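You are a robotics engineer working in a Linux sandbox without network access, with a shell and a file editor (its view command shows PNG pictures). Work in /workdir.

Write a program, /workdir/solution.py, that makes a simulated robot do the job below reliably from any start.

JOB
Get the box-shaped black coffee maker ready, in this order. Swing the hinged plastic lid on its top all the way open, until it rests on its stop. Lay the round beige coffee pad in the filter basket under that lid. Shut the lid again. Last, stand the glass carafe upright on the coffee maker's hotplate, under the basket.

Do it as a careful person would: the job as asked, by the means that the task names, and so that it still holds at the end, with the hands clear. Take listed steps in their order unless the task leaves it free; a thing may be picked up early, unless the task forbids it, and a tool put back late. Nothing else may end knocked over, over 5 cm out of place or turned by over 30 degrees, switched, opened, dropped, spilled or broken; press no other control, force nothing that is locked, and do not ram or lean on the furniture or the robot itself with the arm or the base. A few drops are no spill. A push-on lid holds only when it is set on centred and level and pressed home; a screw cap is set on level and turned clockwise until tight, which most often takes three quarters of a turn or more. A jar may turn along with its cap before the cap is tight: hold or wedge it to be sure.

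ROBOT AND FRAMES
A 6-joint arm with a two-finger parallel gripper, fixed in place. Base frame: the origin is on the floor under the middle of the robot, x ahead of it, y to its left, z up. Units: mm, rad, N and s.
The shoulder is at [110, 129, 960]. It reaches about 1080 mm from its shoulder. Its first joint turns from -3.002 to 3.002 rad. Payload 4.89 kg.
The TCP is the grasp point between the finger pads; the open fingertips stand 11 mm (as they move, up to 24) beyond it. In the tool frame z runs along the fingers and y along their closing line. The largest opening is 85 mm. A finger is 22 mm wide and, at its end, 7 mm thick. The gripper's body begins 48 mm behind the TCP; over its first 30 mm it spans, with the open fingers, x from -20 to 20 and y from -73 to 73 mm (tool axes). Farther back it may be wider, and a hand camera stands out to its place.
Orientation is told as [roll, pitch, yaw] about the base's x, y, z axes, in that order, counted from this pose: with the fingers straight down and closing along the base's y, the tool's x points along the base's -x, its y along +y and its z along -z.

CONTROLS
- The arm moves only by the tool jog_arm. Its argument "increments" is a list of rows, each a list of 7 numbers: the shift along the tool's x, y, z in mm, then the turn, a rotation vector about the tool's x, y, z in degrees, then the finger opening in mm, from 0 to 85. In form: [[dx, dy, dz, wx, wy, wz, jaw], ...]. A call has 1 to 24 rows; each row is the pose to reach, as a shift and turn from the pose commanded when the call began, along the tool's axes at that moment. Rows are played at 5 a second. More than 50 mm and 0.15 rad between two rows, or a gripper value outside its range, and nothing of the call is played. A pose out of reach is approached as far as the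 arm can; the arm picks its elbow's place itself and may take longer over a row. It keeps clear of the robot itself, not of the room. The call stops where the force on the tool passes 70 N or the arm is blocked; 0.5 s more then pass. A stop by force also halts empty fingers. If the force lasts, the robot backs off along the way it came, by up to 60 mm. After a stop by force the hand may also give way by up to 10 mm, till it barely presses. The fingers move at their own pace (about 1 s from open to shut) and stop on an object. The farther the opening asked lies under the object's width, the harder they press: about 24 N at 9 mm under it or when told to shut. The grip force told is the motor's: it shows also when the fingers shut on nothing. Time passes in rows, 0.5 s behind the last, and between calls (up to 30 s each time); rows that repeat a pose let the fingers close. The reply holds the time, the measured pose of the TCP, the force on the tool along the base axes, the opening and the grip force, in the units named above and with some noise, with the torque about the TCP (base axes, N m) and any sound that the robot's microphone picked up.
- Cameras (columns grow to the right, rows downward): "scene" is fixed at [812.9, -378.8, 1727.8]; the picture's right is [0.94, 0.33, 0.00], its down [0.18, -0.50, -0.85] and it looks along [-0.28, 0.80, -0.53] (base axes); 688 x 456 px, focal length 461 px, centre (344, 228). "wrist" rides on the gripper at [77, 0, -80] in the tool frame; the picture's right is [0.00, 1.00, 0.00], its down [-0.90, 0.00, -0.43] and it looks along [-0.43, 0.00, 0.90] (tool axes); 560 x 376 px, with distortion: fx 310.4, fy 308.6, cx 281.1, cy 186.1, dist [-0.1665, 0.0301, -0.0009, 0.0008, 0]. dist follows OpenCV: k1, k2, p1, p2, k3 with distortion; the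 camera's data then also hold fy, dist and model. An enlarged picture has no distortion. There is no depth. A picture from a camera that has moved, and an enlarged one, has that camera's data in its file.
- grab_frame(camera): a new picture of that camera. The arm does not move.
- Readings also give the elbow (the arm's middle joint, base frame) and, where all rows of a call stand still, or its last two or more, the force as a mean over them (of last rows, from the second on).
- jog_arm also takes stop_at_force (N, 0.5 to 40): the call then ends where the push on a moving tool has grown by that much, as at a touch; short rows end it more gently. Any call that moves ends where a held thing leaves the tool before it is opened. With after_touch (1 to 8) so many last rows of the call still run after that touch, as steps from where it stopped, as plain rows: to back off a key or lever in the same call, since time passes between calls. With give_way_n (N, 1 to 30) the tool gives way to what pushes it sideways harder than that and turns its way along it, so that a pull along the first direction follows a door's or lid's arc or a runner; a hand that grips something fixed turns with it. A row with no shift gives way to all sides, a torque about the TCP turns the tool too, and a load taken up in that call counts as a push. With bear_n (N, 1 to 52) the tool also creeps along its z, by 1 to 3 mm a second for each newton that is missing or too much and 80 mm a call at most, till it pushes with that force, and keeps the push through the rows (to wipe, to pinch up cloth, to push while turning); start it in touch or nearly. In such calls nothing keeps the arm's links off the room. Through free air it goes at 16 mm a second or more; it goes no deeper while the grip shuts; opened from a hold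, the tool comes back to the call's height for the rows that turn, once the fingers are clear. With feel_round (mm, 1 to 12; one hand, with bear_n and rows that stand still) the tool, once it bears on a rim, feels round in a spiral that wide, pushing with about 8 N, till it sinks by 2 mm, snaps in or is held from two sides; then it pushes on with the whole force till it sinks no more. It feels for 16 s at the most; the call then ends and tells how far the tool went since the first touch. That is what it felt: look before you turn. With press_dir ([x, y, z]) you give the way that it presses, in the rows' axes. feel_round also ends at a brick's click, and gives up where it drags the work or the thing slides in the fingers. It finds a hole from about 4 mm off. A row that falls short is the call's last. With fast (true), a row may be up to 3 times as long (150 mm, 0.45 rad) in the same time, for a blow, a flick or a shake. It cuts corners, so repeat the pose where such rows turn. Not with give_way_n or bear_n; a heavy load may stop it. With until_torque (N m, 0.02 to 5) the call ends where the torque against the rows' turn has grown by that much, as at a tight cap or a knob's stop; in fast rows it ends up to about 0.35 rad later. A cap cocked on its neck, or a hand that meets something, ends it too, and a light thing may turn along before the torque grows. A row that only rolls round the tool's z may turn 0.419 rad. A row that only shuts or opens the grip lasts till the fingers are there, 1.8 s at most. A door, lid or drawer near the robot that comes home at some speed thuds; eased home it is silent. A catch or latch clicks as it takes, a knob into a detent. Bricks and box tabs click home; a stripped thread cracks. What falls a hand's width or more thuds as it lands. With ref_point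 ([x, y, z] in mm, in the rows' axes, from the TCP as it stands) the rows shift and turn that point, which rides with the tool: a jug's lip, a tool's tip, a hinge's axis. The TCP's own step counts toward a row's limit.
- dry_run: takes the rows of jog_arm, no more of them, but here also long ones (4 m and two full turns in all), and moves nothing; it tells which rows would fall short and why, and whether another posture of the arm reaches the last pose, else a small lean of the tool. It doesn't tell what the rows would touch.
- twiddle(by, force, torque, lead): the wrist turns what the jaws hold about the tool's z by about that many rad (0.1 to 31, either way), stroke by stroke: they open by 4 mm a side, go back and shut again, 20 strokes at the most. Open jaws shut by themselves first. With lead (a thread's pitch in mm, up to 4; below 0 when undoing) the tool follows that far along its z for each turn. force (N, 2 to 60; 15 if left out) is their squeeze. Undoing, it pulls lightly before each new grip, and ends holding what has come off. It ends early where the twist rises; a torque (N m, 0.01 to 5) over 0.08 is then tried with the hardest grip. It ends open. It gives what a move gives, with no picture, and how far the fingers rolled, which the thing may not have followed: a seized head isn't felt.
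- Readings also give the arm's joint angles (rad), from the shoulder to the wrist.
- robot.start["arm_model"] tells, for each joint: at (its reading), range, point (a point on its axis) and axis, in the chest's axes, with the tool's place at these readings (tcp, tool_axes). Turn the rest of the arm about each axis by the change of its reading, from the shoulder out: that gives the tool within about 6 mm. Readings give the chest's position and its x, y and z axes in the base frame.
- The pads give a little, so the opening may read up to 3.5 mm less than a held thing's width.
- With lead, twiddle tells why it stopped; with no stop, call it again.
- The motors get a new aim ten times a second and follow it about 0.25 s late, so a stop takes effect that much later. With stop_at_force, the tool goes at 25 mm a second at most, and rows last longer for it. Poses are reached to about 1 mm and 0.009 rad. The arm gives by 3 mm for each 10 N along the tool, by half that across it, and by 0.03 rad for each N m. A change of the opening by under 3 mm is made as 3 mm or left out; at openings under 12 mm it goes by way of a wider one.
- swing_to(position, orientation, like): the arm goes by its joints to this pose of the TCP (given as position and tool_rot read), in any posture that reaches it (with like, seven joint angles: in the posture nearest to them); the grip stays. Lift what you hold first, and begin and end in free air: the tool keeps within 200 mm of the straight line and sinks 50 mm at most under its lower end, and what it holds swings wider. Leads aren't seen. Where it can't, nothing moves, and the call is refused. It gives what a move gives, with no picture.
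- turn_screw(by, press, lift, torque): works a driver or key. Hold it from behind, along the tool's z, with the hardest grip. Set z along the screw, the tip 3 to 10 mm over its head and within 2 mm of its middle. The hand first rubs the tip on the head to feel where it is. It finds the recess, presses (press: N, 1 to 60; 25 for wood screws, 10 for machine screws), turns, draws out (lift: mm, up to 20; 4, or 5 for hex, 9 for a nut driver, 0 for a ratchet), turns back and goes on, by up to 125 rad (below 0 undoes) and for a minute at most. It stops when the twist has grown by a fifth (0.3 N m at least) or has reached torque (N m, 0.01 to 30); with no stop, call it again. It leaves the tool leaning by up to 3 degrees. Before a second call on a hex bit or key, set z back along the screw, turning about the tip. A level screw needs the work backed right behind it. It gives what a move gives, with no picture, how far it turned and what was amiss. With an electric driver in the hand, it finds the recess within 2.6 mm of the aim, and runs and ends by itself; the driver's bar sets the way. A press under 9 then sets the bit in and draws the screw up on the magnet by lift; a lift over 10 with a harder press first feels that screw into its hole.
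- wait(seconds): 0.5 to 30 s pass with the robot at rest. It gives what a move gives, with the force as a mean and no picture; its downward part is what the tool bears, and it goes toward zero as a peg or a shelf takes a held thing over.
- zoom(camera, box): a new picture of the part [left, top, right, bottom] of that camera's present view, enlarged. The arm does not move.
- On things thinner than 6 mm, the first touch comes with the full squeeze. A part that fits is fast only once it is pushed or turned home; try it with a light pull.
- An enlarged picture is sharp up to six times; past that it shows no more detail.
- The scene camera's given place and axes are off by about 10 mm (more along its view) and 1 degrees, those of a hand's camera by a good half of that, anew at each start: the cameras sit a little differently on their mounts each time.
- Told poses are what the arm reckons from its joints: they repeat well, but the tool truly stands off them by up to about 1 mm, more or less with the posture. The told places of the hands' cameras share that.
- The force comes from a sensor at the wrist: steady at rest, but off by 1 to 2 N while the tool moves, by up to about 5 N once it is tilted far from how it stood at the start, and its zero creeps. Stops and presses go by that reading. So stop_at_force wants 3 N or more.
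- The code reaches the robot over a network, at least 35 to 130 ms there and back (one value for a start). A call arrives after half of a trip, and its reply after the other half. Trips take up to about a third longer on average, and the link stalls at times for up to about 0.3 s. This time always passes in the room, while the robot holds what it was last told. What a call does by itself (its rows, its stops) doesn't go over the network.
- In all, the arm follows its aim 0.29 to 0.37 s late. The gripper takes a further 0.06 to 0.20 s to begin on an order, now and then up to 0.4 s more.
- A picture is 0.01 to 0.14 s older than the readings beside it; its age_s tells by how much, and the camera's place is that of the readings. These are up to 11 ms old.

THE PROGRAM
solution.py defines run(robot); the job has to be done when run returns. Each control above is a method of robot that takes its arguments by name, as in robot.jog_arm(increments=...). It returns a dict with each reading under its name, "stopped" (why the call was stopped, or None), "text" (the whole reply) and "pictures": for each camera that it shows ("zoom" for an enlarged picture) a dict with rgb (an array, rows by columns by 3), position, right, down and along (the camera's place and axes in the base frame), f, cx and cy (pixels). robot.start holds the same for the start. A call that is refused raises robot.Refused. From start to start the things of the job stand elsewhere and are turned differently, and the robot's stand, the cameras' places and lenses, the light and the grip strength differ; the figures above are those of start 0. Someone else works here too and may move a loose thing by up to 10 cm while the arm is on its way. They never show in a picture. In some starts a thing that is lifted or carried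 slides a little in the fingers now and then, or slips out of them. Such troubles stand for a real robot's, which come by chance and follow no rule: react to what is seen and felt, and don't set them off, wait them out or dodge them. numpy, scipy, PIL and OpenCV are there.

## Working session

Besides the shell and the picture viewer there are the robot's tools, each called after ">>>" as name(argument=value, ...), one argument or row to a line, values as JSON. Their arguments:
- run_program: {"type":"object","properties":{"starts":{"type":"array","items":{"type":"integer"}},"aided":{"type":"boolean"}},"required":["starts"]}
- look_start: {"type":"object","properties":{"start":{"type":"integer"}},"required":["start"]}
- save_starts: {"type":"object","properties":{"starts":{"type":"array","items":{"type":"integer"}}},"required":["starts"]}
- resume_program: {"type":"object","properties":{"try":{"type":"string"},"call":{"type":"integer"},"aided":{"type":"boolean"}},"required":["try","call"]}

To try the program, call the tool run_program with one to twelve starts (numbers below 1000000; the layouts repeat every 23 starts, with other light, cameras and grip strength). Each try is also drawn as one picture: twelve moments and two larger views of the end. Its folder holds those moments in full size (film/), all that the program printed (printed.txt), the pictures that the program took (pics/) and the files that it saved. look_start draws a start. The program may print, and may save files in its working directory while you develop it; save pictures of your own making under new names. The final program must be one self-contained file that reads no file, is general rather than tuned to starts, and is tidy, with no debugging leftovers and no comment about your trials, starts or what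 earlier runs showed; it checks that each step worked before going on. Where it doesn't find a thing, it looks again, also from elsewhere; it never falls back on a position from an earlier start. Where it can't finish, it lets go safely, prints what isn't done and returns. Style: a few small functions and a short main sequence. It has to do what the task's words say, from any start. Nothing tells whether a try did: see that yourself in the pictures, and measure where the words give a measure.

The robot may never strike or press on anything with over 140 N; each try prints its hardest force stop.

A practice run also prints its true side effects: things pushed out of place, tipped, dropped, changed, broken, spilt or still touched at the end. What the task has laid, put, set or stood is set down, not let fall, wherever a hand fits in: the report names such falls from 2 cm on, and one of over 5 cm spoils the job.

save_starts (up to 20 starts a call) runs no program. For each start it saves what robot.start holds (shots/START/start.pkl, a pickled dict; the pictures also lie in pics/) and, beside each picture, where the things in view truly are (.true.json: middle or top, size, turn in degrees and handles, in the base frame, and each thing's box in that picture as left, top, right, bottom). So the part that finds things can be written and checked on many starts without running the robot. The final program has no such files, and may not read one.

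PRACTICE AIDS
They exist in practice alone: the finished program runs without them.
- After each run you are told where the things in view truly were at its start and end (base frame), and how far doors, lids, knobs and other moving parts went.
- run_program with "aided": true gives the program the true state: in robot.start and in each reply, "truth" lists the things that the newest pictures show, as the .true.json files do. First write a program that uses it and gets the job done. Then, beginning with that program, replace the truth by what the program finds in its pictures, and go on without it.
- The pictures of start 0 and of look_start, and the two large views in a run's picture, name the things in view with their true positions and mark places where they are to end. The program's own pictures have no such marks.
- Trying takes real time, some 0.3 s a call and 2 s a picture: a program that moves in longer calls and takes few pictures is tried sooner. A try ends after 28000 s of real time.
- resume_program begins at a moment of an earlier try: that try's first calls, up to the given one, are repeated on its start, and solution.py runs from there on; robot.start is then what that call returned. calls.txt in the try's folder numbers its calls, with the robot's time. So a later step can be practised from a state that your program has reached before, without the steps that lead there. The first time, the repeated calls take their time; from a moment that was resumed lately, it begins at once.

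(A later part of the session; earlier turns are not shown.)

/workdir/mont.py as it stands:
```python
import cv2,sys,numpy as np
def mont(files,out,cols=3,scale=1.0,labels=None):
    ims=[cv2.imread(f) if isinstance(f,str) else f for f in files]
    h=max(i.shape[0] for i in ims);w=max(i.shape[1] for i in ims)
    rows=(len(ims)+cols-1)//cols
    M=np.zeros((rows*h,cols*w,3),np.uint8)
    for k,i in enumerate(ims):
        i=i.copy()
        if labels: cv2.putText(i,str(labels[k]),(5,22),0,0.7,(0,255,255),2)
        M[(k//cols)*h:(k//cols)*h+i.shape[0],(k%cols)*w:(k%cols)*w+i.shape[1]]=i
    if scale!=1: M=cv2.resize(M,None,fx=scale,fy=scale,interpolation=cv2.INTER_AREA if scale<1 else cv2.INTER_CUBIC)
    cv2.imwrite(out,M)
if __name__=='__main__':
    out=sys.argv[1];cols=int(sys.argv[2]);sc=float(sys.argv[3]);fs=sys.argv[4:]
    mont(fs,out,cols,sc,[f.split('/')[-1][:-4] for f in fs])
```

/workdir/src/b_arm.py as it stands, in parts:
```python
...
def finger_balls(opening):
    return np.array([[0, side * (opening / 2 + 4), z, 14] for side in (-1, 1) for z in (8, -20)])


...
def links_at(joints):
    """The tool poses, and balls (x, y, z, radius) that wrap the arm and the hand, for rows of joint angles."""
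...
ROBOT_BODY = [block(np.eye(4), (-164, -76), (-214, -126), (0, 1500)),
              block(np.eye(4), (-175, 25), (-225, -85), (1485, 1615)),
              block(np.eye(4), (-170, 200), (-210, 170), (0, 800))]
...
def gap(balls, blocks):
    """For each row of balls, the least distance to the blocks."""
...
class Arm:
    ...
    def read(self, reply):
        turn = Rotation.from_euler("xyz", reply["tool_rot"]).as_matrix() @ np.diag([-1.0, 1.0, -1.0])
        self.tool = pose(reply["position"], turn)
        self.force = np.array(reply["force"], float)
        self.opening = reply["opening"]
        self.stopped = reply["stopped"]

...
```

```bash
cd /workdir && cat src/g_carry.py src/h_main.py; cat mk.sh; cat dev/full.py
```

```text
# ---------------------------------------------------------------- the pad and the carafe

BASKET_FLOOR, HOTPLATE = 179.0, 38.0
APPROACH = 100.0


def manageable(kitchen, thing, grip, way):
    """Whether the arm can take a thing with a grip, carry it along a way and leave it there."""
    places = np.array([way[0], *line(way, 30, 0.15)])
    balls = np.array([[[*T[:3, 3] + thing.height / 2 * UP, thing.radius]] for T in places])
    backs = np.linspace(0, APPROACH, 5)
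    poses = [*(drawn_back(way[0] @ grip, back) for back in backs[::-1]), *(places @ grip),
             *(drawn_back(way[-1] @ grip, back) for back in backs)]
    return gap(balls, kitchen.loose(thing))[3:].min() > 10 and passable(poses, kitchen.obstacles(thing), 8)


def workable(kitchen, thing, place, grips):
    """Those of the grips with which the hand can come and go at a place."""
    poses = place @ np.reshape(grips, (-1, 4, 4))
    room = [clearance(joints_for(drawn_back(poses, back)), kitchen.obstacles(thing)) for back in (0, APPROACH)]
    return np.reshape(grips, (-1, 4, 4))[np.minimum(*room) > 8]


def choose(kitchen, thing, place, grips, ways):
    """The first of the ways from a place, with the first of the grips, that the arm can manage; or None."""
    grips = workable(kitchen, thing, place, grips)
    for way in ways if len(grips) else []:
        for grip in workable(kitchen, thing, way[-1], grips)[:5]:
            if manageable(kitchen, thing, grip, way):
                return grip, way
    return None


def plan_home(kitchen, thing, place):
    return choose(kitchen, thing, place, thing.grips, ways_home(kitchen, thing, place))


def ways_home(kitchen, thing, place):
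    """Ways over the counter that take a thing to its place in the coffee maker."""
    if thing is PAD:
        turned = heading((inverse(kitchen.machine) @ place)[:3, 0])
        turns = sorted(range(0, 360, 20), key=lambda turn: abs(wrap(turn - turned)))
        last = [(150, -90, 150), (125, -60, 262), *((0, BASKET[1], z) for z in (262, BASKET_FLOOR + 19, BASKET_FLOOR))]
    else:
        turns, hover = (-90, -105, -75, -120, -60), HOTPLATE + 17
        last = [(200, -90, 25), (150, -80, hover), (0, 0, hover), (0, 0, HOTPLATE)]
    ways = []
    for lift, turn in itertools.product(thing.lifts, turns):
        corner = kitchen.room @ standing(300, -115, lift, turn)
        ways.append([place, raised(place, lift), corner] + [kitchen.machine @ standing(*at, turn) for at in last])
    return ways


def ways_aside(kitchen, thing, place):
    """Ways to free spots on the counter; first to those from where the thing can be taken home."""
    others = [other[:3, 3] for name, other in kitchen.places.items() if name != thing.name]

    def room(spot):
        return min([np.linalg.norm(spot[:3, 3] - other) for other in others] + [300])

    def cost(spot):
        distance, angle = apart(place, spot)
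        return np.linalg.norm(spot[:3, 3] - SHOULDER) + 0.2 * distance + 40 * angle - room(spot)

    points = carry(kitchen.room, lattice((340, 440), range(-700, -199, 100), (0,)))
    spots = [standing(*point, bearing(point) + turn) for point in points for turn in thing.turns[::5]]
    spots = sorted((spot for spot in spots if room(spot) > 190 and max(apart(place, spot) * np.array((1, 100))) > 40),
                   key=cost)
    for spot in itertools.chain((spot for spot in spots if plan_home(kitchen, thing, spot)), spots):
        for lift in thing.lifts:
            yield [place, raised(place, lift), raised(spot, lift), raised(spot, 19), spot]


def holds(arm, thing):
    return thing.widths[0] < arm.opening < thing.widths[1]


def let_go(arm):
    """Open the fingers a little and back off along them."""
    arm.set_jaw(max(arm.jaw, arm.opening + 8, 30))
    arm.follow([drawn_back(arm.tool, 60)], step=5, touch=8)


def still_there(kitchen, thing, place):
    seen, share = fit([kitchen.snap()], thing.image, thing.parts, place, thing.freedom, (8, 5, 3, 2))
    return share > 0.4 and apart(seen, place)[0] < 12


def take(kitchen, thing, place, grip):
    """Grip a thing, watching on the way in that it stays where it is. Tells whether it is held."""
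    arm = kitchen.arm
    arm.jaw = thing.jaws[0]
    kitchen.go(drawn_back(place @ grip, APPROACH))
    for back in (70, 45, 20, 0):
        if not still_there(kitchen, thing, place) or arm.follow([drawn_back(place @ grip, back)], step=5, touch=6):
            return False
    arm.set_jaw(thing.jaws[1])
    return holds(arm, thing)


def set_down(arm, thing, goal):
    """Lower what is held until it stands, let go of it and draw back."""
    arm.follow([raised(goal, -9)], step=1.5, touch=5)
    arm.set_jaw(thing.jaws[2])
    arm.move(drawn_back(arm.tool, APPROACH), step=25)


def transfer(kitchen, thing, grip, way):
    """Carry a thing along a way, feeling for the last stretch. Tells whether the thing could be taken.

    If it meets something, as it does when it has sagged in the fingers, it is put back where it stood.
    """
    arm = kitchen.arm
    if not take(kitchen, thing, way[0], grip):
        let_go(arm)
        return False
    del kitchen.places[thing.name]
    path = [T @ grip for T in line(way[:-2], 30, 0.12)]
    try:
        arm.move(*path, step=31)
        arm.move(way[-2] @ grip, step=5, touch=5)
    except Trouble:
        if holds(arm, thing):
            reached = np.argmin([apart(arm.tool, T)[0] for T in path])
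            arm.follow([path[reached], *(raised(T, 15) for T in path[reached::-1])])
            set_down(arm, thing, way[0] @ grip)
        raise
    set_down(arm, thing, way[-1] @ grip)
    kitchen.places[thing.name] = way[-1]
    return True


def move_aside(kitchen, thing, place):
    """Try to move a thing to a handier spot on the counter. Tells whether there is a way to."""
    plan = choose(kitchen, thing, place, thing.grips + thing.other_grips, ways_aside(kitchen, thing, place))
    if plan:
        transfer(kitchen, thing, *plan)
    return bool(plan)


def bring_home(kitchen, thing):
    """Put a thing into the coffee maker. If the arm cannot do so at once, move it, or what is in its way, first."""
    for _ in range(7):
        place = find(kitchen, thing)
        plan = plan_home(kitchen, thing, place)
        if plan:
            if transfer(kitchen, thing, *plan):
                return
        elif not move_aside(kitchen, thing, place):
            if thing is CARAFE or not move_aside(kitchen, CARAFE, find(kitchen, CARAFE)):
                break
            find(kitchen, CARAFE)
    raise Trouble(f"the {thing.name} could not be taken")


def pad_in_basket(kitchen):
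    floor = kitchen.machine @ pose((0, BASKET[1], BASKET_FLOOR))
    kitchen.aim(floor[:3, 3], 300, heading(floor[:3, 1]) + 10, 65)
    return locate(kitchen.snap(), PAD, floor, 18) is not None


def lay_pad(kitchen):
    if not pad_in_basket(kitchen):
        find(kitchen, CARAFE)
        bring_home(kitchen, PAD)
        if not pad_in_basket(kitchen):
            raise Trouble("the pad is not in the basket")


def carafe_on_hotplate(kitchen):
    """The carafe's pose if it stands upright on the hotplate, centred or not; else None."""
    views = []
    for azimuth in (90, 165):
        kitchen.aim(carry(kitchen.machine, (0, -30, 110)), 300, heading(kitchen.machine[:3, 0]) + azimuth, 10)
        views.append(kitchen.snap(carry(kitchen.machine, lattice((-80, 80), (-130, 60), (30, 170)))))
    fits = [fit(views, red_light, CARAFE.parts, kitchen.machine @ standing(x, y, HOTPLATE, turn), CARAFE.freedom)
            for x, y in ((0, 0), (0, -18), (0, 18), (20, -10), (38, -22)) for turn in range(-120, -59, 15)]
    place, share = max(fits, key=lambda found: found[1])
    return place if share > 0.5 else None


def stand_carafe(kitchen):
    place = carafe_on_hotplate(kitchen)
    if place is None:
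        bring_home(kitchen, CARAFE)
        place = carafe_on_hotplate(kitchen)
    if place is None:
        raise Trouble("the carafe is not on the hotplate")
    kitchen.places[CARAFE.name] = place
    centred = pose(carry(kitchen.machine, (0, 0, HOTPLATE)), place[:3, :3])
    if apart(place, centred)[0] > 9:
        transfer(kitchen, CARAFE, CARAFE.grips[0], [place, raised(place, 12), raised(centred, 12), centred])
        raise Trouble("the carafe stood off centre")
# ---------------------------------------------------------------- the job

def attempt(kitchen, step):
    """Do a step, and after trouble start it afresh a few times. Tells whether it was done."""
    for again in range(5):
        try:
            if again and step is not get_bearings:
                measure_machine(kitchen)
            step(kitchen)
            return True
        except (Trouble, kitchen.robot.Refused) as trouble:
            print(f"{step.__name__}: {trouble}")
            let_go(kitchen.arm)
    return False


def run(robot):
    kitchen = Kitchen(robot)
    steps = [get_bearings, open_lid, lay_pad, shut_lid, stand_carafe]
    while steps and attempt(kitchen, steps[0]):
        steps.pop(0)
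    print("Not done: " + ", ".join(step.__name__ for step in steps) if steps else "The coffee maker is ready.")
#!/bin/sh
cd /workdir
for f in src/*.py; do cat $f; echo; echo; done | python3 -c "
import re,sys
print(re.sub(r'\n{4,}','\n\n\n',sys.stdin.read()).rstrip())" > solution.py
[ $# -gt 0 ] && cat dev/common.py dev/wrap.py "$@" >> solution.py
python3 -m py_compile solution.py
RUN=run
def true_of(thing):
    t=LAST.get('coffee pad' if thing is PAD else 'coffee carafe')
    if t is None: return None
    return (standing(*t['centre'][:2],t['foot_top_z'][0]) if thing is PAD else true_carafe(LAST)),t['tilt']
def perr(E,thing):
    t=true_of(thing)
    if E is None or t is None: return f'{thing.name[-3:]} found {E is not None} seen {t is not None}'
    return f'{thing.name[-3:]} {(E-t[0])[:3,3]}'+(f' {wrap(heading(E[:3,0])-heading(t[0][:3,0])):.1f}' if thing is CARAFE else '')+(f' tilt {t[1]}' if t[1] else '')
FITS=[]
def run(robot):
    global SPY
    robot=SPY=Spy(robot); keep_views()
    F=fit
    def ft(*a): r=F(*a); FITS.append((r[1],apart(r[0],a[3])[0],a[2] is CARAFE.parts or a[2] is PAD.parts,len(a[2]))); return r
    spy('measure_machine',lambda r,k:f'lid {k.lid:.1f} in room {err(k.machine,k.room)} sh {[f for f in FITS if f[3]==5][-1][0]:.2f}'+(f' true {LAST["coffee maker lid"]["now"]} err {err(k.machine,true_machine(LAST))}' if 'coffee maker hotplate' in LAST else ''))
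    spy('locate',lambda r,v,thing,*a:perr(r,thing)+f' sh {FITS[-1][0]:.2f}')
    spy('carafe_on_hotplate',lambda r,k:perr(r,CARAFE)+f' sh {max(f[0] for f in FITS[-25:]):.2f}'+(f' off {err(r,k.machine)}' if r is not None else ''))
    ST=still_there; seen=[]
    def st(k,thing,place):
        r=ST(k,thing,place); t=true_of(thing); seen.append(f'{FITS[-1][0]:.2f}/{FITS[-1][1]:.0f}'+(f'/{np.linalg.norm((t[0]-place)[:3,3]):.0f}' if t else '')); return r
    TK=take; G=[0]
    def tk(k,thing,place,grip):
        global K
        K=k; G[0]=grip; seen.clear(); r=TK(k,thing,place,grip)
        print(f'[{SPY.n}] take {thing.name[-3:]} {r} pitch {np.degrees(np.arcsin(-grip[2,2])):.0f} open {k.arm.opening}',*seen); return r
    SD=set_down; SJ=Arm.set_jaw; Z=[0]
    def sj(self,o): Z[0]=self.tool[2,3]; SJ(self,o)
    Arm.set_jaw=sj
    def sd(arm,thing,goal):
        if LAST: K.snap(); a=perr(arm.tool@inverse(G[0]),thing)
        SD(arm,thing,goal); print(f'[{SPY.n}] set_down at +{Z[0]-goal[2,3]:.1f}',a if LAST else '')
    globals().update(set_down=sd,take=tk,still_there=st,fit=ft)
    try: RUN(robot)
    finally: pickle.dump(LOG,open('log.pkl','wb'))
```

```bash
cd /workdir && cat dev/d2.py; cat load.py; cat mock.py; cat sub.py; cat dev/common.py dev/wrap.py
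```

```text
import re
def run(robot):
    arm=Arm(robot); arm.travel(lookout(10),[]); q=joints_for(arm.tool)[0]; rng=np.random.default_rng(1); out=[]
    def own(Q):
        b=links_at(Q)[1]; o=np.linalg.norm(b[:, :10, None, :3] - b[:, None, 14:, :3], axis=-1)
        return (o - b[:, :10, None, 3] - b[:, None, 14:, 3]).min((1, 2))
    def out_(Q): return 425*np.sin(Q[:,1])+392*np.sin(Q[:,1]+Q[:,2])+100*np.cos(Q[:,1]+Q[:,2]-Q[:,3])
    while len(out)<330:
        g=rng.uniform([-1.2,-.8,.4,0,.3,-2.95],[1.5,1.0,2.8,4.2,2.8,2.95])
        Q=np.linspace(q,g,200); o=own(Q); body=gap(links_at(Q)[1],ROBOT_BODY)
        if not -40<o.min()<25 or out_(Q).min()<70 or body.min()<10: continue
        i=max(np.argmax(o<50),30); Q=np.vstack([np.linspace(q,Q[i],10)[1:],np.linspace(Q[i],g,16)[1:]])
        rows=[[*offset(arm.tool,T)[0].tolist(),*np.degrees(offset(arm.tool,T)[1]).tolist(),85] for T in links_at(Q)[0]]
        try: t=robot.dry_run(increments=rows)['text']
        except robot.Refused: continue
        m=re.search(r'short: row ([\d, ]+)\(row \d+: ([^;]*)',t)
        out.append((Q,[int(k)-1 for k in m.group(1).split(',')] if m else [],m.group(2) if m else t))
    pickle.dump(out,open('dry.pkl','wb')); print(len([o for o in out if o[1]]))
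import glob,time
for f in sorted(glob.glob('src/*.py')): exec(open(f).read())
exec(open('dev/common.py').read())
from mont import mont
def datasets(pat='runs/00[89]_start*/data.pkl'):
    for f in sorted(glob.glob(pat)): yield int(f.split('start')[1].split('/')[0]),pickle.load(open(f,'rb'))
def paint(view,parts=(),pts=None,sc=1,g=.7):
    im=(255*(view.rgb[...,::-1]/255)**g).astype(np.uint8).copy(); im[view.hidden>0]//=2
    im=cv2.resize(im,None,fx=sc,fy=sc,interpolation=cv2.INTER_CUBIC)
    if len(parts): pts=outline(view,parts)[0]
    if pts is not None:
        for u in (view.project(pts)+.5)*sc-.5: cv2.circle(im,tuple(np.round(u).astype(int).tolist()),1 if sc>1 else 0,(0,255,255),-1)
    return im
import json
def shots(rng=range(40)):
    for s in rng:
        d=pickle.load(open(f'shots/{s}/start.pkl','rb'))
        T=json.load(open(f'shots/{s}/pics/000_scene.true.json'))
        yield s,d,truth({'truth':T})
def views_of(s,d,names,cal=None):
    cal=cal or pickle.load(open('cal.pkl','rb')); out=[]
    for k in names:
        if k in d['pics']:
            p,tool,T=d['pics'][k]; v=View(p,cal[s]); v.hide_fingers(tool,85); out.append(v)
    return out
D10='runs/010_start*/data.pkl'
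def fit_params(make,p0,cases,image_of,reaches=(5,3,2),prior=0.3):
    p=np.array(p0,float)
    for reach in reaches:
        E=[]
        parts=make(p)
        for v,T in cases:
            pts,n=outline(v,[carry(T,q) for q in parts])
            if not len(pts): E.append(np.zeros((0,2))); continue
            sh,st=edges(v,image_of(v),pts,n,int(reach*v.focal[0]/np.linalg.norm(T[:3,3]-v.camera[:3,3]))+2)
            E.append((v.project(pts)+sh[:,None]*n)[st>.15])
        def res(p):
            parts=make(p); out=[]
            for (v,T),e in zip(cases,E):
                ds=[]
                for q in parts:
                    u=v.project(carry(T,q)); h=u[cv2.convexHull(u.astype(np.float32),returnPoints=False)[:,0]]
                    a=np.roll(h,-1,0)-h; n=unit(np.c_[a[:,1],-a[:,0]]+1e-12)
                    ds.append((e@n.T-(h*n).sum(1)).max(1))
                out.append(np.min(ds,0))
            return np.concatenate(out+[(p-p0)*prior])
        r=least_squares(res,p,loss='cauchy',f_scale=1,diff_step=None,x_scale=1,max_nfev=8); p=r.x
        print(p,np.median(np.abs(r.fun)).round(2))
    return p
def logged(run):
    out=[]
    for d in pickle.load(open(f'runs/{run}/log.pkl','rb'))['views']:
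        v=View.__new__(View); v.__dict__.update(d['d']); v.rgb=d['rgb'].astype(np.float32); v.light=np.log(v.rgb.mean(2)+8); v.info=d; v.n=d['n']; out.append(v)
    return out
def small(im,w=450): return cv2.resize(im,(w,int(w*376/560)),interpolation=cv2.INTER_AREA)
import sys
exec(open('load.py').read())
class Fake:
    """kinematics only"""
    def __init__(s,d): s.start=d; s.Refused=RuntimeError
def install(d,T,rng=None,move=0):
    M=true_machine(T); C=true_carafe(T); P=standing(*T['coffee pad']['centre'][:2],910)
    if move:
        for X in (C,P):
            while True:
                a=rng.uniform(0,6.3); Y=X[:3,3]+rng.uniform(0,move)*np.array([np.cos(a),np.sin(a),0]); x,y,_=carry(inverse(M),Y)
                o=(P if X is C else C)[:3,3]
                if (x>305 if X is C else x>285) and np.linalg.norm(Y-o)>(100 if (X is C) else 100) and np.linalg.norm((Y if X is P else o)-carry(C,(85,0,0)))>45: X[:3,3]=Y; break
        C[:3,:3]=(C@standing(0,0,0,rng.uniform(-30,30) if move<101 else rng.uniform(0,360)))[:3,:3]
    W=dict(machine=M,log=[],n=0); W[PAD.name]=P; W[CARAFE.name]=C
    def play(self,poses,**o):
        for a,b in zip([self.tool]+poses,poses):
            dd,aa=apart(a,b); assert dd<50 and aa<.15,(dd,aa)
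        q=joints_for([self.tool]+poses)
        if np.abs(np.diff(q,axis=0)).max()>.7: W['log'].append('JUMP')
        if 'k' in W and W['k'].room is not None:
            c=clearance(q,W['k'].obstacles(W.get('held')) if 0 else furniture(W['k'].room)).min()
            if c<5: W['log'].append(f'near{c:.0f}')
        self.tool=poses[-1]; self.stopped=None; W['n']+=len(poses)
        self.opening={0:10,55:62}.get(self.jaw,self.jaw)
    Arm.play=play
    g=globals()
    def find_machine(k):
        k.arm.travel(lookout(np.clip(bearing(M[:3,3]),-70,120)),[]); k.room=k.machine=M
    g['find_machine']=find_machine; Kitchen.snap=lambda s,*a:None; Kitchen.scene=lambda s:None
    g['calibrate']=lambda *a:np.eye(4)
    g['fit']=lambda v,i,p,start,*a:(start,1); g['lid_angle']=lambda v,m:W['k'].lid
    def find(k,thing):
        spot=W[thing.name][:3,3]; k.aim(spot+thing.height/2*UP,320,bearing(spot),55); 
        if thing is PAD: W[thing.name]=standing(*spot,bearing(spot))
        k.places[thing.name]=W[thing.name]; return W[thing.name]
    g['find']=find; g['locate']=lambda v,thing,near,w:W[thing.name]
    def transfer(k,thing,grip,way):
        assert TRANSFER(k,thing,grip,way); W[thing.name]=way[-1] if thing is CARAFE else pose(way[-1][:3,3])
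        W['log'].append(f"{thing.name[-3:]}:p{np.degrees(np.arcsin(-grip[2,2])):.0f}"+(f">{err(way[-1],k.room)}" if way[-1][2,3]<915 else f"@{heading((inverse(k.machine)@way[-1])[:3,0]):.0f}")); return True
    g['transfer']=transfer
    def sd(arm,thing,goal): arm.move(goal); arm.set_jaw(thing.jaws[2]); arm.move(drawn_back(arm.tool,APPROACH)); return True
    g['set_down']=sd
    def locate(v,thing,near,w): return W[thing.name] if apart(W[thing.name],near)[0]<w else None
    g['locate']=locate
    def fit(v,i,p,start,*a): return (start,1) if p is not CARAFE.parts or apart(start,W[CARAFE.name])[0]<5 else (start,0)
    g['fit']=fit
    return W
def err(E,T): a,b=offset(T,E); return f'({a[0]:.0f},{a[1]:.0f},{np.degrees(b[2]):.0f})'
TRANSFER=transfer
import traceback
def one(s,d,T,steps,rng=None,move=0):
    W=install(d,T,rng,move); k=W['k']=Kitchen(Fake(d)); t=time.time(); head=f'{s} C{err(W[CARAFE.name],W["machine"])} P{err(W[PAD.name],W["machine"])}'
    try:
        for st in steps: st(k)
    except Trouble as e: W['log'].append('FAIL '+str(e)+' '+'>'.join(f.name for f in traceback.extract_tb(e.__traceback__)[1:]))
    return head,W['log'],W['n'],round(time.time()-t,1)
if __name__=='__main__':
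    for s,d,T in shots(eval(sys.argv[1]) if len(sys.argv)>1 else range(23)):
        h,l,n,t=one(s,d,T,(get_bearings,open_lid,lay_pad,shut_lid,stand_carafe)); print(h,*l,n,t)
def sub(f,a,b):
    s=open(f).read(); assert s.count(a)==1,(f,s.count(a),a); open(f,'w').write(s.replace(a,b))
def subf(f,start,end,new):
    s=open(f).read(); i=s.index(start); j=s.index(end,i) if end else len(s); open(f,'w').write(s[:i]+new+s[j:])
import pickle
np.set_printoptions(suppress=True,precision=1,linewidth=200)
def truth(rep): return {t['name']:t for t in (rep['truth']['things'] if isinstance(rep['truth'],dict) else rep['truth'])}
def true_machine(T):
    h=T['coffee maker hotplate']; return standing(h['top'][0],h['top'][1],910,h['yaw'])
def true_carafe(T):
    c=T['coffee carafe']; return standing(c['centre'][0],c['centre'][1],c['foot_top_z'][0],c['yaw'])@pose((-20.9,0,0))
LOG=dict(views=[]); LAST={}
class Spy:
    def __init__(s,r): s.r=r; s.start=r.start; s.Refused=r.Refused; s.n=0
    def __getattr__(s,name):
        f=getattr(s.r,name)
        def g(**k):
            s.n+=1; r=f(**k)
            if r.get('truth') and name in('grab_frame','zoom'): LAST.clear(); LAST.update(truth(r))
            if r.get('stopped') and name=='jog_arm' and not (k.get('stop_at_force') and 'force on the tool changed' in r['stopped'] and np.abs(np.array(k['increments'][0][:3])).max()<2): print(f'   [{s.n}] stop:',r['stopped'][11:34],r['force'],r['opening'])
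            elif name=='jog_arm' and 'out of reach' in r['text']: print(f'   [{s.n}]',[l for l in r['text'].split('\n') if 'out of reach' in l],r['joint angles'])
            return r
        return g
def spy(name,after=None):
    f=globals()[name]
    def g(*a,**k):
        r=f(*a,**k)
        try: print(f'[{SPY.n}]',name,after(r,*a) if after else '')
        except Exception as e: print(name,'spy',repr(e))
        return r
    globals()[name]=g
def lid_true():
    t=LAST['coffee maker lid']; return {k:v for k,v in t.items() if k not in('name','size','box','foot_top_z','centre','handles')}
def err(E,T): a,b=offset(T,E); return f'{a} {np.degrees(b[2]):.1f}'
def spy_machine(r,k):
    h=LAST.get('coffee maker hotplate') if LAST else None
    return f'lid {k.lid:.1f} in room {err(k.machine,k.room)}'+(f' true lid {lid_true()} err {err(k.machine,true_machine(LAST))}' if h else '')
def keep_views():
    f=Kitchen.snap
    def g(self,*a):
        v=f(self,*a); LOG['views'].append(dict(n=SPY.n,rgb=v.rgb.astype(np.uint8),d={k:x for k,x in v.__dict__.items() if k not in('rgb','light')},tool=self.arm.tool,opening=self.arm.opening,truth=dict(LAST),machine=self.machine,room=self.room,lid=self.lid,places=dict(self.places))); return v
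    Kitchen.snap=g
```

```bash
cd /workdir && python3 -c "
import pickle,numpy as np,collections,re
D=pickle.load(open('runs/023_start0/dry.pkl','rb'))
for Q,idx,t in D[:6]: print(np.round(Q[0],2),np.round(Q[-1],2),idx,t[:600]);print()
c=collections.Counter(re.sub(r'[-\d.]+','#',t)[:140] for Q,idx,t in D)
for k,v in c.most_common(12): print(v,k)
"
```

```text
[ 0.13 -0.24  1.01  0.77  1.55  0.04] [1.41 0.02 2.41 0.23 1.26 0.36] [12, 13, 14, 15, 16, 17, 18, 19, 20, 21, 22, 23] the arm would meet the robot's body

[-0.05 -0.26  1.05  0.89  1.52  0.13] [-0.54 -0.27  2.7   1.52  1.02  1.3 ] [18, 19, 20, 21, 22, 23] the arm would meet the robot's body

[ 0.05 -0.25  1.02  0.8   1.56  0.21] [ 0.5  -0.17  2.35  0.58  1.46  2.01] [8, 9, 10, 11, 12, 13, 14, 15, 16, 17, 18, 19, 20, 21, 22, 23] the arm would meet the robot's body

[ 0.05 -0.2   1.02  0.78  1.58 -0.24] [ 0.54  0.4   2.45  0.31  1.6  -2.79] [10, 11, 12, 13, 14, 15, 16, 17, 18, 19, 20, 21, 22, 23] the arm would meet the robot's body

[-0.08 -0.31  1.04  0.88  1.58  0.18] [-0.79 -0.75  2.48  1.38  1.6   1.69] [11, 12, 13, 14, 15, 16, 17, 18, 19, 20, 21, 22, 23] the arm would meet the robot's body

[ 0.   -0.21  1.04  0.86  1.54  0.1 ] [-0.    0.28  2.58  1.27  1.16  1.01] [12, 13, 14, 15, 16, 17, 18, 19, 20, 21, 22, 23] the arm would meet the robot's body

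269 the arm would meet the robot's body
50 every row is in reach
11 the arm can't take that pose from this posture
```

```bash
cd /workdir && cat > t.py <<'E'
exec(open('load.py').read())
D=pickle.load(open('runs/023_start0/dry.pkl','rb'))
np.set_printoptions(precision=2)
def pair(Q):
    b=links_at(Q)[1]; o=np.linalg.norm(b[:, :13, None, :3] - b[:, None, 14:, :3], axis=-1)
    return (o - b[:, :13, None, 3] - b[:, None, 14:, 3])
first=[];ok=[]
for Q,idx,t in D:
    if "can't" in t: continue
    o=pair(Q)[:,:10]
    if idx:
        i=idx[0]; first.append((o[i].min(),o[i-1].min(),np.unravel_index(o[i].argmin(),o[i].shape),Q[i],Q[i-1]))
        ok+=list(Q[:i])
    else: ok+=list(Q)
first.sort(key=lambda f:-f[0])
for f in first[:40]: print(round(f[0]),round(f[1]),tuple(map(int,f[2])),f[3])
print(np.percentile([f[0] for f in first],[0,10,25,50,75,90,100]))
ok=np.array(ok); print(np.percentile(pair(ok)[:,:10].min((1,2)),[0,1,5,10,25,50]))
q=np.array([[-0.634,0.525,1.482,2.227,2.545,1.227]]); o=pair(q); print(o[0].round(0))
E
python3 t.py
```

```text
128 146 (2, 8) [ 1.    0.32  1.92  0.63  1.57 -2.01]
113 133 (0, 9) [ 0.9  -0.11  2.08  0.75  1.89 -2.2 ]
110 145 (0, 8) [-0.66  0.47  2.14  0.75  1.15  1.74]
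106 153 (0, 8) [-0.44  0.61  2.14  0.69  1.06  1.92]
104 151 (1, 9) [-0.99  0.13  2.11  0.9   1.8   2.4 ]
103 159 (0, 7) [-0.85  0.35  2.22  0.89  0.98  1.74]
83 97 (9, 8) [ 0.82  0.23  1.97  0.52  2.31 -1.38]
50 111 (0, 8) [-1.   -0.72  2.32  1.04  1.83  0.68]
50 108 (0, 5) [-0.51 -0.01  2.39  1.15  2.1   1.76]
50 103 (1, 8) [ 0.84  0.    2.29  0.94  1.55 -1.15]
50 101 (1, 9) [-0.1   0.5   2.26  0.72  1.56  0.01]
50 110 (0, 9) [1.39 0.39 2.4  1.2  1.99 1.66]
50 99 (0, 8) [ 0.8   0.    2.33  0.88  2.2  -0.27]
50 102 (1, 8) [-0.11  0.57  2.2   0.65  1.83  0.12]
50 107 (0, 9) [-0.59  0.63  2.19  0.61  1.46 -0.95]
50 105 (0, 7) [-0.97  0.08  2.32  0.81  2.06 -1.51]
50 108 (0, 7) [-0.71  0.07  2.48  1.37  2.11 -1.81]
50 104 (0, 8) [-0.27 -0.52  2.24  0.7   2.03  0.75]
49 67 (9, 8) [ 0.71  0.5   1.95  0.25  2.24 -0.95]
49 79 (2, 5) [1.04 0.08 2.48 0.46 2.51 0.87]
49 112 (0, 9) [ 1.21 -0.12  2.32  1.13  1.71  1.55]
49 101 (1, 8) [-0.84 -0.47  2.27  0.89  1.79 -0.81]
49 103 (0, 8) [-0.53 -0.36  2.29  0.96  1.86 -0.86]
49 111 (0, 9) [-0.75  0.66  2.25  0.83  1.35 -1.08]
49 115 (0, 7) [-0.79 -0.66  2.4   1.2   1.2   2.25]
49 100 (1, 8) [-0.06  0.8   2.17  0.51  1.76  1.37]
49 66 (9, 8) [ 0.85  0.44  1.57  0.23  1.9  -1.74]
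49 93 (0, 9) [-0.72 -0.58  2.25  0.65  1.88 -1.49]
49 109 (0, 9) [-0.44 -0.57  2.36  1.08  2.1   2.4 ]
49 103 (1, 5) [0.06 0.33 2.31 0.77 2.15 1.06]
49 101 (1, 5) [-0.94 -0.69  2.28  0.71  2.15  1.6 ]
49 99 (0, 9) [ 0.87  0.19  2.25  0.77  1.54 -2.52]
49 107 (0, 9) [-0.61  0.73  2.28  0.79  1.92 -1.73]
49 99 (1, 9) [ 0.21  0.14  2.18  0.52  1.79 -1.84]
49 94 (0, 8) [-0.25  0.17  2.4   0.95  2.25 -0.63]
49 98 (1, 9) [ 0.8  -0.14  2.29  0.94  1.53  1.89]
49 99 (0, 9) [-0.27 -0.44  2.38  0.71  2.33 -2.39]
49 97 (0, 7) [-0.51 -0.09  2.41  0.8   0.77  1.75]
49 96 (1, 9) [-0.53 -0.32  2.29  0.88  1.27  1.13]
49 101 (1, 8) [-0.15 -0.    2.26  0.84  1.72 -0.7 ]
[-27.64   2.64  14.52  29.05  47.43  49.08 128.39]
[-22.27   3.37  15.29  22.22  35.6   83.26]
[[599. 593. 587. 586. 578. 584. 598. 634. 663. 577.]
 [562. 554. 545. 542. 531. 552. 563. 593. 628. 541.]
 [517. 506. 495. 489. 476. 515. 521. 543. 585. 499.]
 [481. 467. 453. 444. 428. 487. 490. 502. 551. 466.]
 [456. 439. 421. 409. 390. 472. 469. 471. 527. 444.]
 [429. 408. 387. 372. 350. 454. 447. 437. 500. 422.]
 [418. 406. 393. 387. 374. 456. 449. 421. 487. 402.]
 [370. 358. 346. 340. 329. 409. 401. 373. 439. 354.]
 [308. 296. 285. 281. 271. 348. 340. 311. 377. 292.]
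 [242. 231. 221. 219. 212. 285. 275. 246. 311. 227.]
 [177. 166. 158. 159. 156. 222. 212. 181. 246. 163.]
 [112. 102.  97. 103. 106. 161. 149. 117. 181.  99.]
 [ 36.  28.  30.  45.  57.  93.  79.  43. 106.  28.]]
```

```bash
cd /workdir && cat > t.py <<'E'
exec(open('load.py').read())
D=pickle.load(open('runs/023_start0/dry.pkl','rb'))
np.set_printoptions(precision=2)
def pair(Q):
    b=links_at(Q)[1]; T=links_at(Q)[0]
    f=finger_balls(85); mid=np.einsum("nij,kj->nki", T[:, :3, :3], f[:, :3]) + T[:, None, :3, 3]
    b=np.hstack([b,np.dstack([mid,np.tile(f[:,3],(len(T),1))])])
    o=np.linalg.norm(b[:, :13, None, :3] - b[:, None, 14:, :3], axis=-1)
    return (o - b[:, :13, None, 3] - b[:, None, 14:, 3])
first=[];ok=[]
for Q,idx,t in D:
    if "can't" in t: continue
    o=pair(Q)[:,:10]
    if idx:
        i=idx[0]; first.append((o[i].min(),o[i-1].min(),np.unravel_index(o[i].argmin(),o[i].shape),Q[i],Q[i-1]))
        ok+=list(Q[:i])
    else: ok+=list(Q)
first.sort(key=lambda f:-f[0])
for f in first[:25]: print(round(f[0]),round(f[1]),tuple(map(int,f[2])),f[3],links_at(f[3][None])[0][0,:3,3].round(0), gap(links_at(f[3][None])[1],ROBOT_BODY).round(0))
print(np.percentile([f[0] for f in first],[0,10,25,50,75,90,100]))
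ok=np.array(ok); print(np.percentile(pair(ok)[:,:10].min((1,2)),[0,1,5,10,25,50]))
q=np.array([[-0.634,0.525,1.482,2.227,2.545,1.227]]); print(links_at(q)[0][0], gap(links_at(q)[1],ROBOT_BODY))
w=pair(ok)[:,10:].min((1,2)); print(np.percentile(w,[0,1,5,10]))
print(np.percentile(ok[:,4],[50,90,99,100]))
for k in range(13):
    print(k, np.percentile(pair(ok)[:,k].min(1),[0,1,5]).round(0))
E
python3 t.py; grep -n "robot's body" runs/022_start3/calls.txt | head -3; grep -n "meet" runs/022_start3/printed.txt | head -3
```

```text
103 139 (0, 7) [-0.85  0.35  2.22  0.89  0.98  1.74] [359.  66. 952.] [90.]
86 128 (0, 12) [-0.44  0.61  2.14  0.69  1.06  1.92] [311. 160. 957.] [90.]
83 97 (9, 8) [ 0.82  0.23  1.97  0.52  2.31 -1.38] [ 233.  144. 1062.] [90.]
81 116 (0, 12) [-0.66  0.47  2.14  0.75  1.15  1.74] [324.  90. 967.] [90.]
77 117 (2, 12) [ 1.    0.32  1.92  0.63  1.57 -2.01] [  51.  238. 1030.] [90.]
69 126 (0, 10) [ 0.9  -0.11  2.08  0.75  1.89 -2.2 ] [  99.  141. 1057.] [49.]
58 107 (1, 10) [-0.99  0.13  2.11  0.9   1.8   2.4 ] [211. -86. 988.] [63.]
50 97 (0, 5) [-0.51 -0.01  2.39  1.15  2.1   1.76] [154. -38. 937.] [71.]
50 78 (0, 8) [ 0.8   0.    2.33  0.88  2.2  -0.27] [136.  67. 991.] [71.]
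50 80 (0, 7) [-0.97  0.08  2.32  0.81  2.06 -1.51] [124. -57. 999.] [63.]
50 94 (0, 7) [-0.71  0.07  2.48  1.37  2.11 -1.81] [135. -52. 887.] [34.]
49 67 (9, 8) [ 0.71  0.5   1.95  0.25  2.24 -0.95] [ 252.  144. 1064.] [90.]
49 79 (2, 5) [1.04 0.08 2.48 0.46 2.51 0.87] [ 150.   33. 1042.] [90.]
49 85 (0, 7) [-0.79 -0.66  2.4   1.2   1.2   2.25] [285.  90. 984.] [90.]
49 66 (9, 8) [ 0.85  0.44  1.57  0.23  1.9  -1.74] [ 209.  256. 1126.] [90.]
49 81 (1, 5) [0.06 0.33 2.31 0.77 2.15 1.06] [163.   8. 983.] [90.]
49 101 (1, 5) [-0.94 -0.69  2.28  0.71  2.15  1.6 ] [  79.  -24. 1074.] [90.]
49 80 (0, 8) [-0.25  0.17  2.4   0.95  2.25 -0.63] [145. -40. 958.] [88.]
49 99 (0, 9) [-0.27 -0.44  2.38  0.71  2.33 -2.39] [ 102.  -46. 1049.] [90.]
49 97 (0, 7) [-0.51 -0.09  2.41  0.8   0.77  1.75] [ 284.  228. 1008.] [80.]
49 81 (0, 7) [ 0.79  0.54  2.33  0.72  2.19 -0.96] [137.  69. 972.] [63.]
48 88 (0, 4) [ 0.09  0.39  2.54  0.43  2.7  -0.51] [170. -75. 993.] [56.]
48 92 (0, 5) [-0.29 -0.3   2.49  1.21  2.35  1.97] [151. -65. 959.] [90.]
48 106 (0, 7) [ 0.02 -0.    2.38  0.93  2.22 -1.8 ] [150. -11. 979.] [70.]
48 81 (0, 8) [-0.09 -0.24  2.33  0.73  2.23  0.73] [ 132.  -20. 1041.] [74.]
[-27.64 -10.66  -1.18  10.23  27.62  47.97 103.36]
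[-22.31  -9.57   3.5   12.82  28.82  69.08]
[[   0.19    0.9    -0.39  581.18]
 [   0.52   -0.43   -0.74 -465.37]
 [  -0.83   -0.07   -0.55 1051.28]
 [   0.      0.      0.      1.  ]] [90.]
[-24.26  -7.01  14.8   30.24]
[1.51 2.1  2.45 2.61]
0 [-7.  9. 19.]
1 [-8.  5. 21.]
2 [-22. -10.   7.]
3 [-4. 13. 39.]
4 [23. 56. 97.]
5 [ 76. 106. 143.]
6 [105. 120. 146.]
7 [ 65.  82. 112.]
8 [21. 42. 75.]
9 [ 9. 24. 43.]
10 [-21.   3.  21.]
11 [-22.  -2.  28.]
12 [-24.  14.  36.]
17:   [126] ["out of reach, approached as far as the arm can: row 16 (row 16: the arm would meet the robot's body; short by 6.0 mm and 0.035 rad)"] [-0.634, 0.525, 0.0, 1.482, 2.227, 2.545, 1.227]
22:   [146] ["out of reach, approached as far as the arm can: row 16 (row 16: the arm would meet the robot's body; short by 6.0 mm and 0.035 rad)"] [-0.635, 0.525, 0.0, 1.487, 2.246, 2.543, 1.215]
27:   [166] ["out of reach, approached as far as the arm can: row 16 (row 16: the arm would meet the robot's body; short by 6.0 mm and 0.035 rad)"] [-0.632, 0.524, 0.0, 1.487, 2.241, 2.543, 1.225]
```

```bash
cd /workdir && cat runs/022_start3/printed.txt | cut -c1-260; sed -n 120,130p runs/022_start3/calls.txt | cut -c1-300
```

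```text
[22] measure_machine lid 0.1 in room [-2.4 19.4  0.1] -0.4 sh 0.77 true -0.0 err [-0.7  0.3  0.1] 0.6
   [33] ["out of reach, approached as far as the arm can: row 1 (row 1: the arm can't take that pose from this posture; short by 0.0 mm and 0.052 rad)"] [-0.099, 0.323, 0.0, 1.203, 1.541, 1.543, 0.696]
[41] measure_machine lid 74.2 in room [  0.3 -24.1  -0.2] -1.0 sh 0.94 true 74.2 err [-0.2  0.2 -0.2] 0.6
[54] measure_machine lid 87.8 in room [ -0.2 -21.8   0.4] -0.8 sh 0.94 true 88.0 err [ 0.1 -1.   0.4] 0.8
[56] locate pad found False seen True sh 0.06
[60] locate afe [0.2 0.7 0. ] -0.0 sh 0.88
[64] locate pad [-0.4  1.   0. ] sh 0.60
[74] take pad True pitch 80 open 63.2 0.54/0/1 0.52/1/1 0.51/0/1 0.52/0/1
[80] set_down at +10.7 pad [-0.9  0.8  1. ]
[82] locate pad [1.  2.7 0.4] sh 0.96
[96] measure_machine lid 0.2 in room [ -0.1 -20.3  -0. ] -0.9 sh 0.81 true -0.0 err [ 0.1  0.5 -0. ] 0.7
[102] carafe_on_hotplate afe found False seen True sh 0.21
[106] locate afe [0.5 0.8 0. ] 0.0 sh 0.89
[116] take afe True pitch 71 open 7.2 0.85/1/1 0.88/1/1 0.82/1/1 0.72/0/1
[122] set_down at +0.0 afe [-1.3  4.   0.3] 4.2 tilt 3
[125] locate afe [0.8 0.8 0. ] 0.2 sh 0.90
   [126] ["out of reach, approached as far as the arm can: row 16 (row 16: the arm would meet the robot's body; short by 6.0 mm and 0.035 rad)"] [-0.634, 0.525, 0.0, 1.482, 2.227, 2.545, 1.227]
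stand_carafe: the arm fell short
[135] measure_machine lid 0.2 in room [  0.1 -20.4  -0.2] -1.0 sh 0.86 true -0.0 err [ 0.4  0.4 -0.2] 0.6
[141] carafe_on_hotplate afe found False seen True sh 0.20
[145] locate afe [0.6 0.8 0. ] 0.3 sh 0.93
   [146] ["out of reach, approached as far as the arm can: row 16 (row 16: the arm would meet the robot's body; short by 6.0 mm and 0.035 rad)"] [-0.635, 0.525, 0.0, 1.487, 2.246, 2.543, 1.215]
stand_carafe: the arm fell short
[155] measure_machine lid 0.3 in room [ -0.4 -19.8  -0.3] -0.9 sh 0.82 true -0.0 err [-0.2  1.  -0.3] 0.7
[161] carafe_on_hotplate afe found False seen True sh 0.19
[165] locate afe [0.6 1.2 0. ] 0.2 sh 0.92
   [166] ["out of reach, approached as far as the arm can: row 16 (row 16: the arm would meet the robot's body; short by 6.0 mm and 0.035 rad)"] [-0.632, 0.524, 0.0, 1.487, 2.241, 2.543, 1.225]
stand_carafe: the arm fell short
[175] measure_machine lid 0.3 in room [ -0.3 -19.9  -0.5] -0.9 sh 0.84 true -0.0 err [-0.   0.9 -0.5] 0.7
[181] carafe_on_hotplate afe found False seen True sh 0.19
[185] locate afe [0.7 1.  0. ] 0.2 sh 0.91
   [186] ["out of reach, approached as far as the arm can: row 16 (row 16: the arm would meet the robot's body; short by 13.0 mm and 0.087 rad)"] [-0.635, 0.522, 0.0, 1.492, 2.251, 2.538, 1.206]
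stand_carafe: the arm fell short
[195] measure_machine lid 0.3 in room [ -0.5 -20.   -0.5] -0.9 sh 0.82 true -0.0 err [-0.3  0.8 -0.5] 0.7
[201] carafe_on_hotplate afe found False seen True sh 0.23
[205] locate afe [0.3 1.  0. ] 0.3 sh 0.91
   [206] ["out of reach, approached as far as the arm can: row 16 (row 16: the arm would meet the robot's body; short by 7.0 mm and 0.052 rad)"] [-0.634, 0.525, 0.0, 1.489, 2.246, 2.546, 1.22]
stand_carafe: the arm fell short
Not done: stand_carafe
120 212.8 s jog_arm
121 214.9 s jog_arm
122 216.7 s jog_arm
123 218.6 s jog_arm
124 218.7 s grab_frame
125 218.8 s zoom
126 222.8 s jog_arm
127 224.7 s jog_arm
128 227.8 s jog_arm
129 233.5 s jog_arm
130 238.8 s jog_arm
```

```bash
cd /workdir && cat > t.py <<'E'
exec(open('load.py').read())
D=pickle.load(open('runs/023_start0/dry.pkl','rb'))
np.set_printoptions(precision=2)
def pair(Q):
    b=links_at(Q)[1]; T=links_at(Q)[0]
    f=finger_balls(85); mid=np.einsum("nij,kj->nki", T[:, :3, :3], f[:, :3]) + T[:, None, :3, 3]
    b=np.hstack([b,np.dstack([mid,np.tile(f[:,3],(len(T),1))])])
    o=np.linalg.norm(b[:, :13, None, :3] - b[:, None, 14:, :3], axis=-1)
    return (o - b[:, :13, None, 3] - b[:, None, 14:, 3])
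first=[];ok=[]
for Q,idx,t in D:
    if "can't" in t: continue
    if idx:
        i=idx[0]; first.append((i,Q[i]))
        ok+=list(Q[:i])
    else: ok+=list(Q)
ok=np.array(ok); F=np.array([f[1] for f in first if f[0]>8])
print('blocked at fine rows',len(F))
o=pair(F).min(2); 
for k in np.argsort(-o[:,:10].min(1))[:14]: print(o[k].round(0),F[k])
print('ok with q5>2.35')
s=ok[ok[:,4]>2.35]; o=pair(s).min(2)
for k in np.argsort(-s[:,4])[:25]: print(o[k,9:].round(0),s[k])
E
python3 t.py
```

```text
blocked at fine rows 193
[105.  87.  73. 102. 159. 214. 182. 140.  91.  48.  12.  20.  39.] [-0.64  0.13  2.25  0.24  2.36 -1.72]
[ 49.  47.  80. 114. 173. 229. 195. 156. 110.  63.  35. -15. -23.] [ 0.05 -0.43  2.47  0.27  2.53 -0.64]
[ 44.  96. 138. 200. 271. 333. 323. 277. 218. 157. 101.  54.  19.] [-0.04 -0.74  2.6   1.47  2.31 -0.24]
[ 44.  83. 132. 192. 262. 323. 318. 277. 224. 173. 131.  99.  53.] [-0.5  -0.07  2.38  1.14  2.11  1.49]
[ 43. 100. 163. 237. 313. 367. 380. 337. 282. 225. 167. 113.  56.] [-0.12 -0.68  2.56  1.54  2.05  1.49]
[ 55.  43.  68. 127. 199. 262. 324. 295. 240. 184. 134.  92.  57.] [-0.29 -0.39  2.49  0.37  0.57  1.49]
[176. 140. 116. 111. 121. 149. 131.  95.  58.  43.  36.  37.  50.] [ 0.38  0.65  1.86  0.21  2.03 -1.43]
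[ 41.  67. 105. 168. 241. 304. 306. 262. 207. 153. 107.  76.  47.] [-0.73 -0.72  2.49  1.27  2.2   0.16]
[ 46.  40.  72. 118. 176. 232. 305. 279. 242. 186. 136.  94.  57.] [-0.04  0.47  2.4   0.41  0.75  1.04]
[ 51.  46.  38.  82. 150. 212. 194. 158. 116.  75.  48.  54.  52.] [ 0.23 -0.06  2.29  0.46  2.13  1.24]
[ 59.  37.  54. 111. 179. 232. 196. 158. 113.  69.  39.  43.  35.] [-0.06  0.29  2.37  0.43  2.29 -1.53]
[526. 464. 386. 312. 243. 167. 162. 121.  72.  36.   5.  22.  43.] [-0.36  0.61  0.5   0.16  2.27  1.24]
[514. 456. 387. 324. 254. 174. 179. 135.  82.  35.  17.  20.  39.] [0.33 0.21 0.53 0.15 2.35 0.7 ]
[ 35.  35.  75. 122. 184. 242. 294. 261. 219. 185. 145.  99.  57.] [1.2  0.03 2.31 0.61 1.02 2.69]
ok with q5>2.35
[107.  62.  40.   7.] [1.04 0.3  2.45 0.62 2.61 1.99]
[106.  62.  40.   8.] [1.04 0.29 2.44 0.62 2.6  1.97]
[106.  62.  40.   9.] [1.03 0.29 2.43 0.62 2.6  1.96]
[106.  61.  40.   9.] [1.02 0.29 2.42 0.62 2.59 1.95]
[106.  61.  40.  10.] [1.02 0.28 2.41 0.62 2.58 1.93]
[105.  61.  40.  11.] [1.01 0.28 2.4  0.63 2.57 1.92]
[ 99.  38. -14. -24.] [ 0.08  0.31  2.35  0.48  2.57 -0.45]
[105.  61.  41.  12.] [1.   0.28 2.39 0.63 2.57 1.91]
[105.  61.  41.  13.] [1.   0.27 2.38 0.63 2.56 1.89]
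[105.  61.  41.  14.] [0.99 0.27 2.37 0.63 2.55 1.88]
[105.  61.  41.  15.] [0.98 0.26 2.36 0.63 2.55 1.87]
[104.  61.  41.  16.] [0.98 0.26 2.35 0.63 2.54 1.86]
[81. 45. 28.  7.] [0.24 0.25 2.42 0.44 2.53 2.16]
[ 63.  35. -16. -22.] [ 0.05 -0.43  2.45  0.27  2.52 -0.63]
[125.  79.  53.  18.] [-0.92  0.31  2.46  0.81  2.52  1.83]
[125.  79.  53.  19.] [-0.92  0.3   2.45  0.81  2.52  1.82]
[81. 45. 30.  9.] [0.24 0.24 2.4  0.45 2.51 2.13]
[125.  79.  53.  19.] [-0.91  0.3   2.44  0.81  2.51  1.81]
[125.  79.  53.  20.] [-0.91  0.3   2.44  0.81  2.51  1.8 ]
[125.  79.  53.  20.] [-0.9   0.29  2.43  0.81  2.5   1.79]
[81. 45. 31. 11.] [0.23 0.24 2.38 0.45 2.5  2.1 ]
[124.  79.  53.  21.] [-0.9   0.29  2.42  0.81  2.5   1.78]
[130.  88.  49.  11.] [-0.24 -0.77  2.45  0.81  2.5   2.12]
[124.  79.  53.  22.] [-0.89  0.29  2.41  0.81  2.49  1.77]
[124.  79.  54.  22.] [-0.89  0.29  2.41  0.81  2.49  1.77]
```

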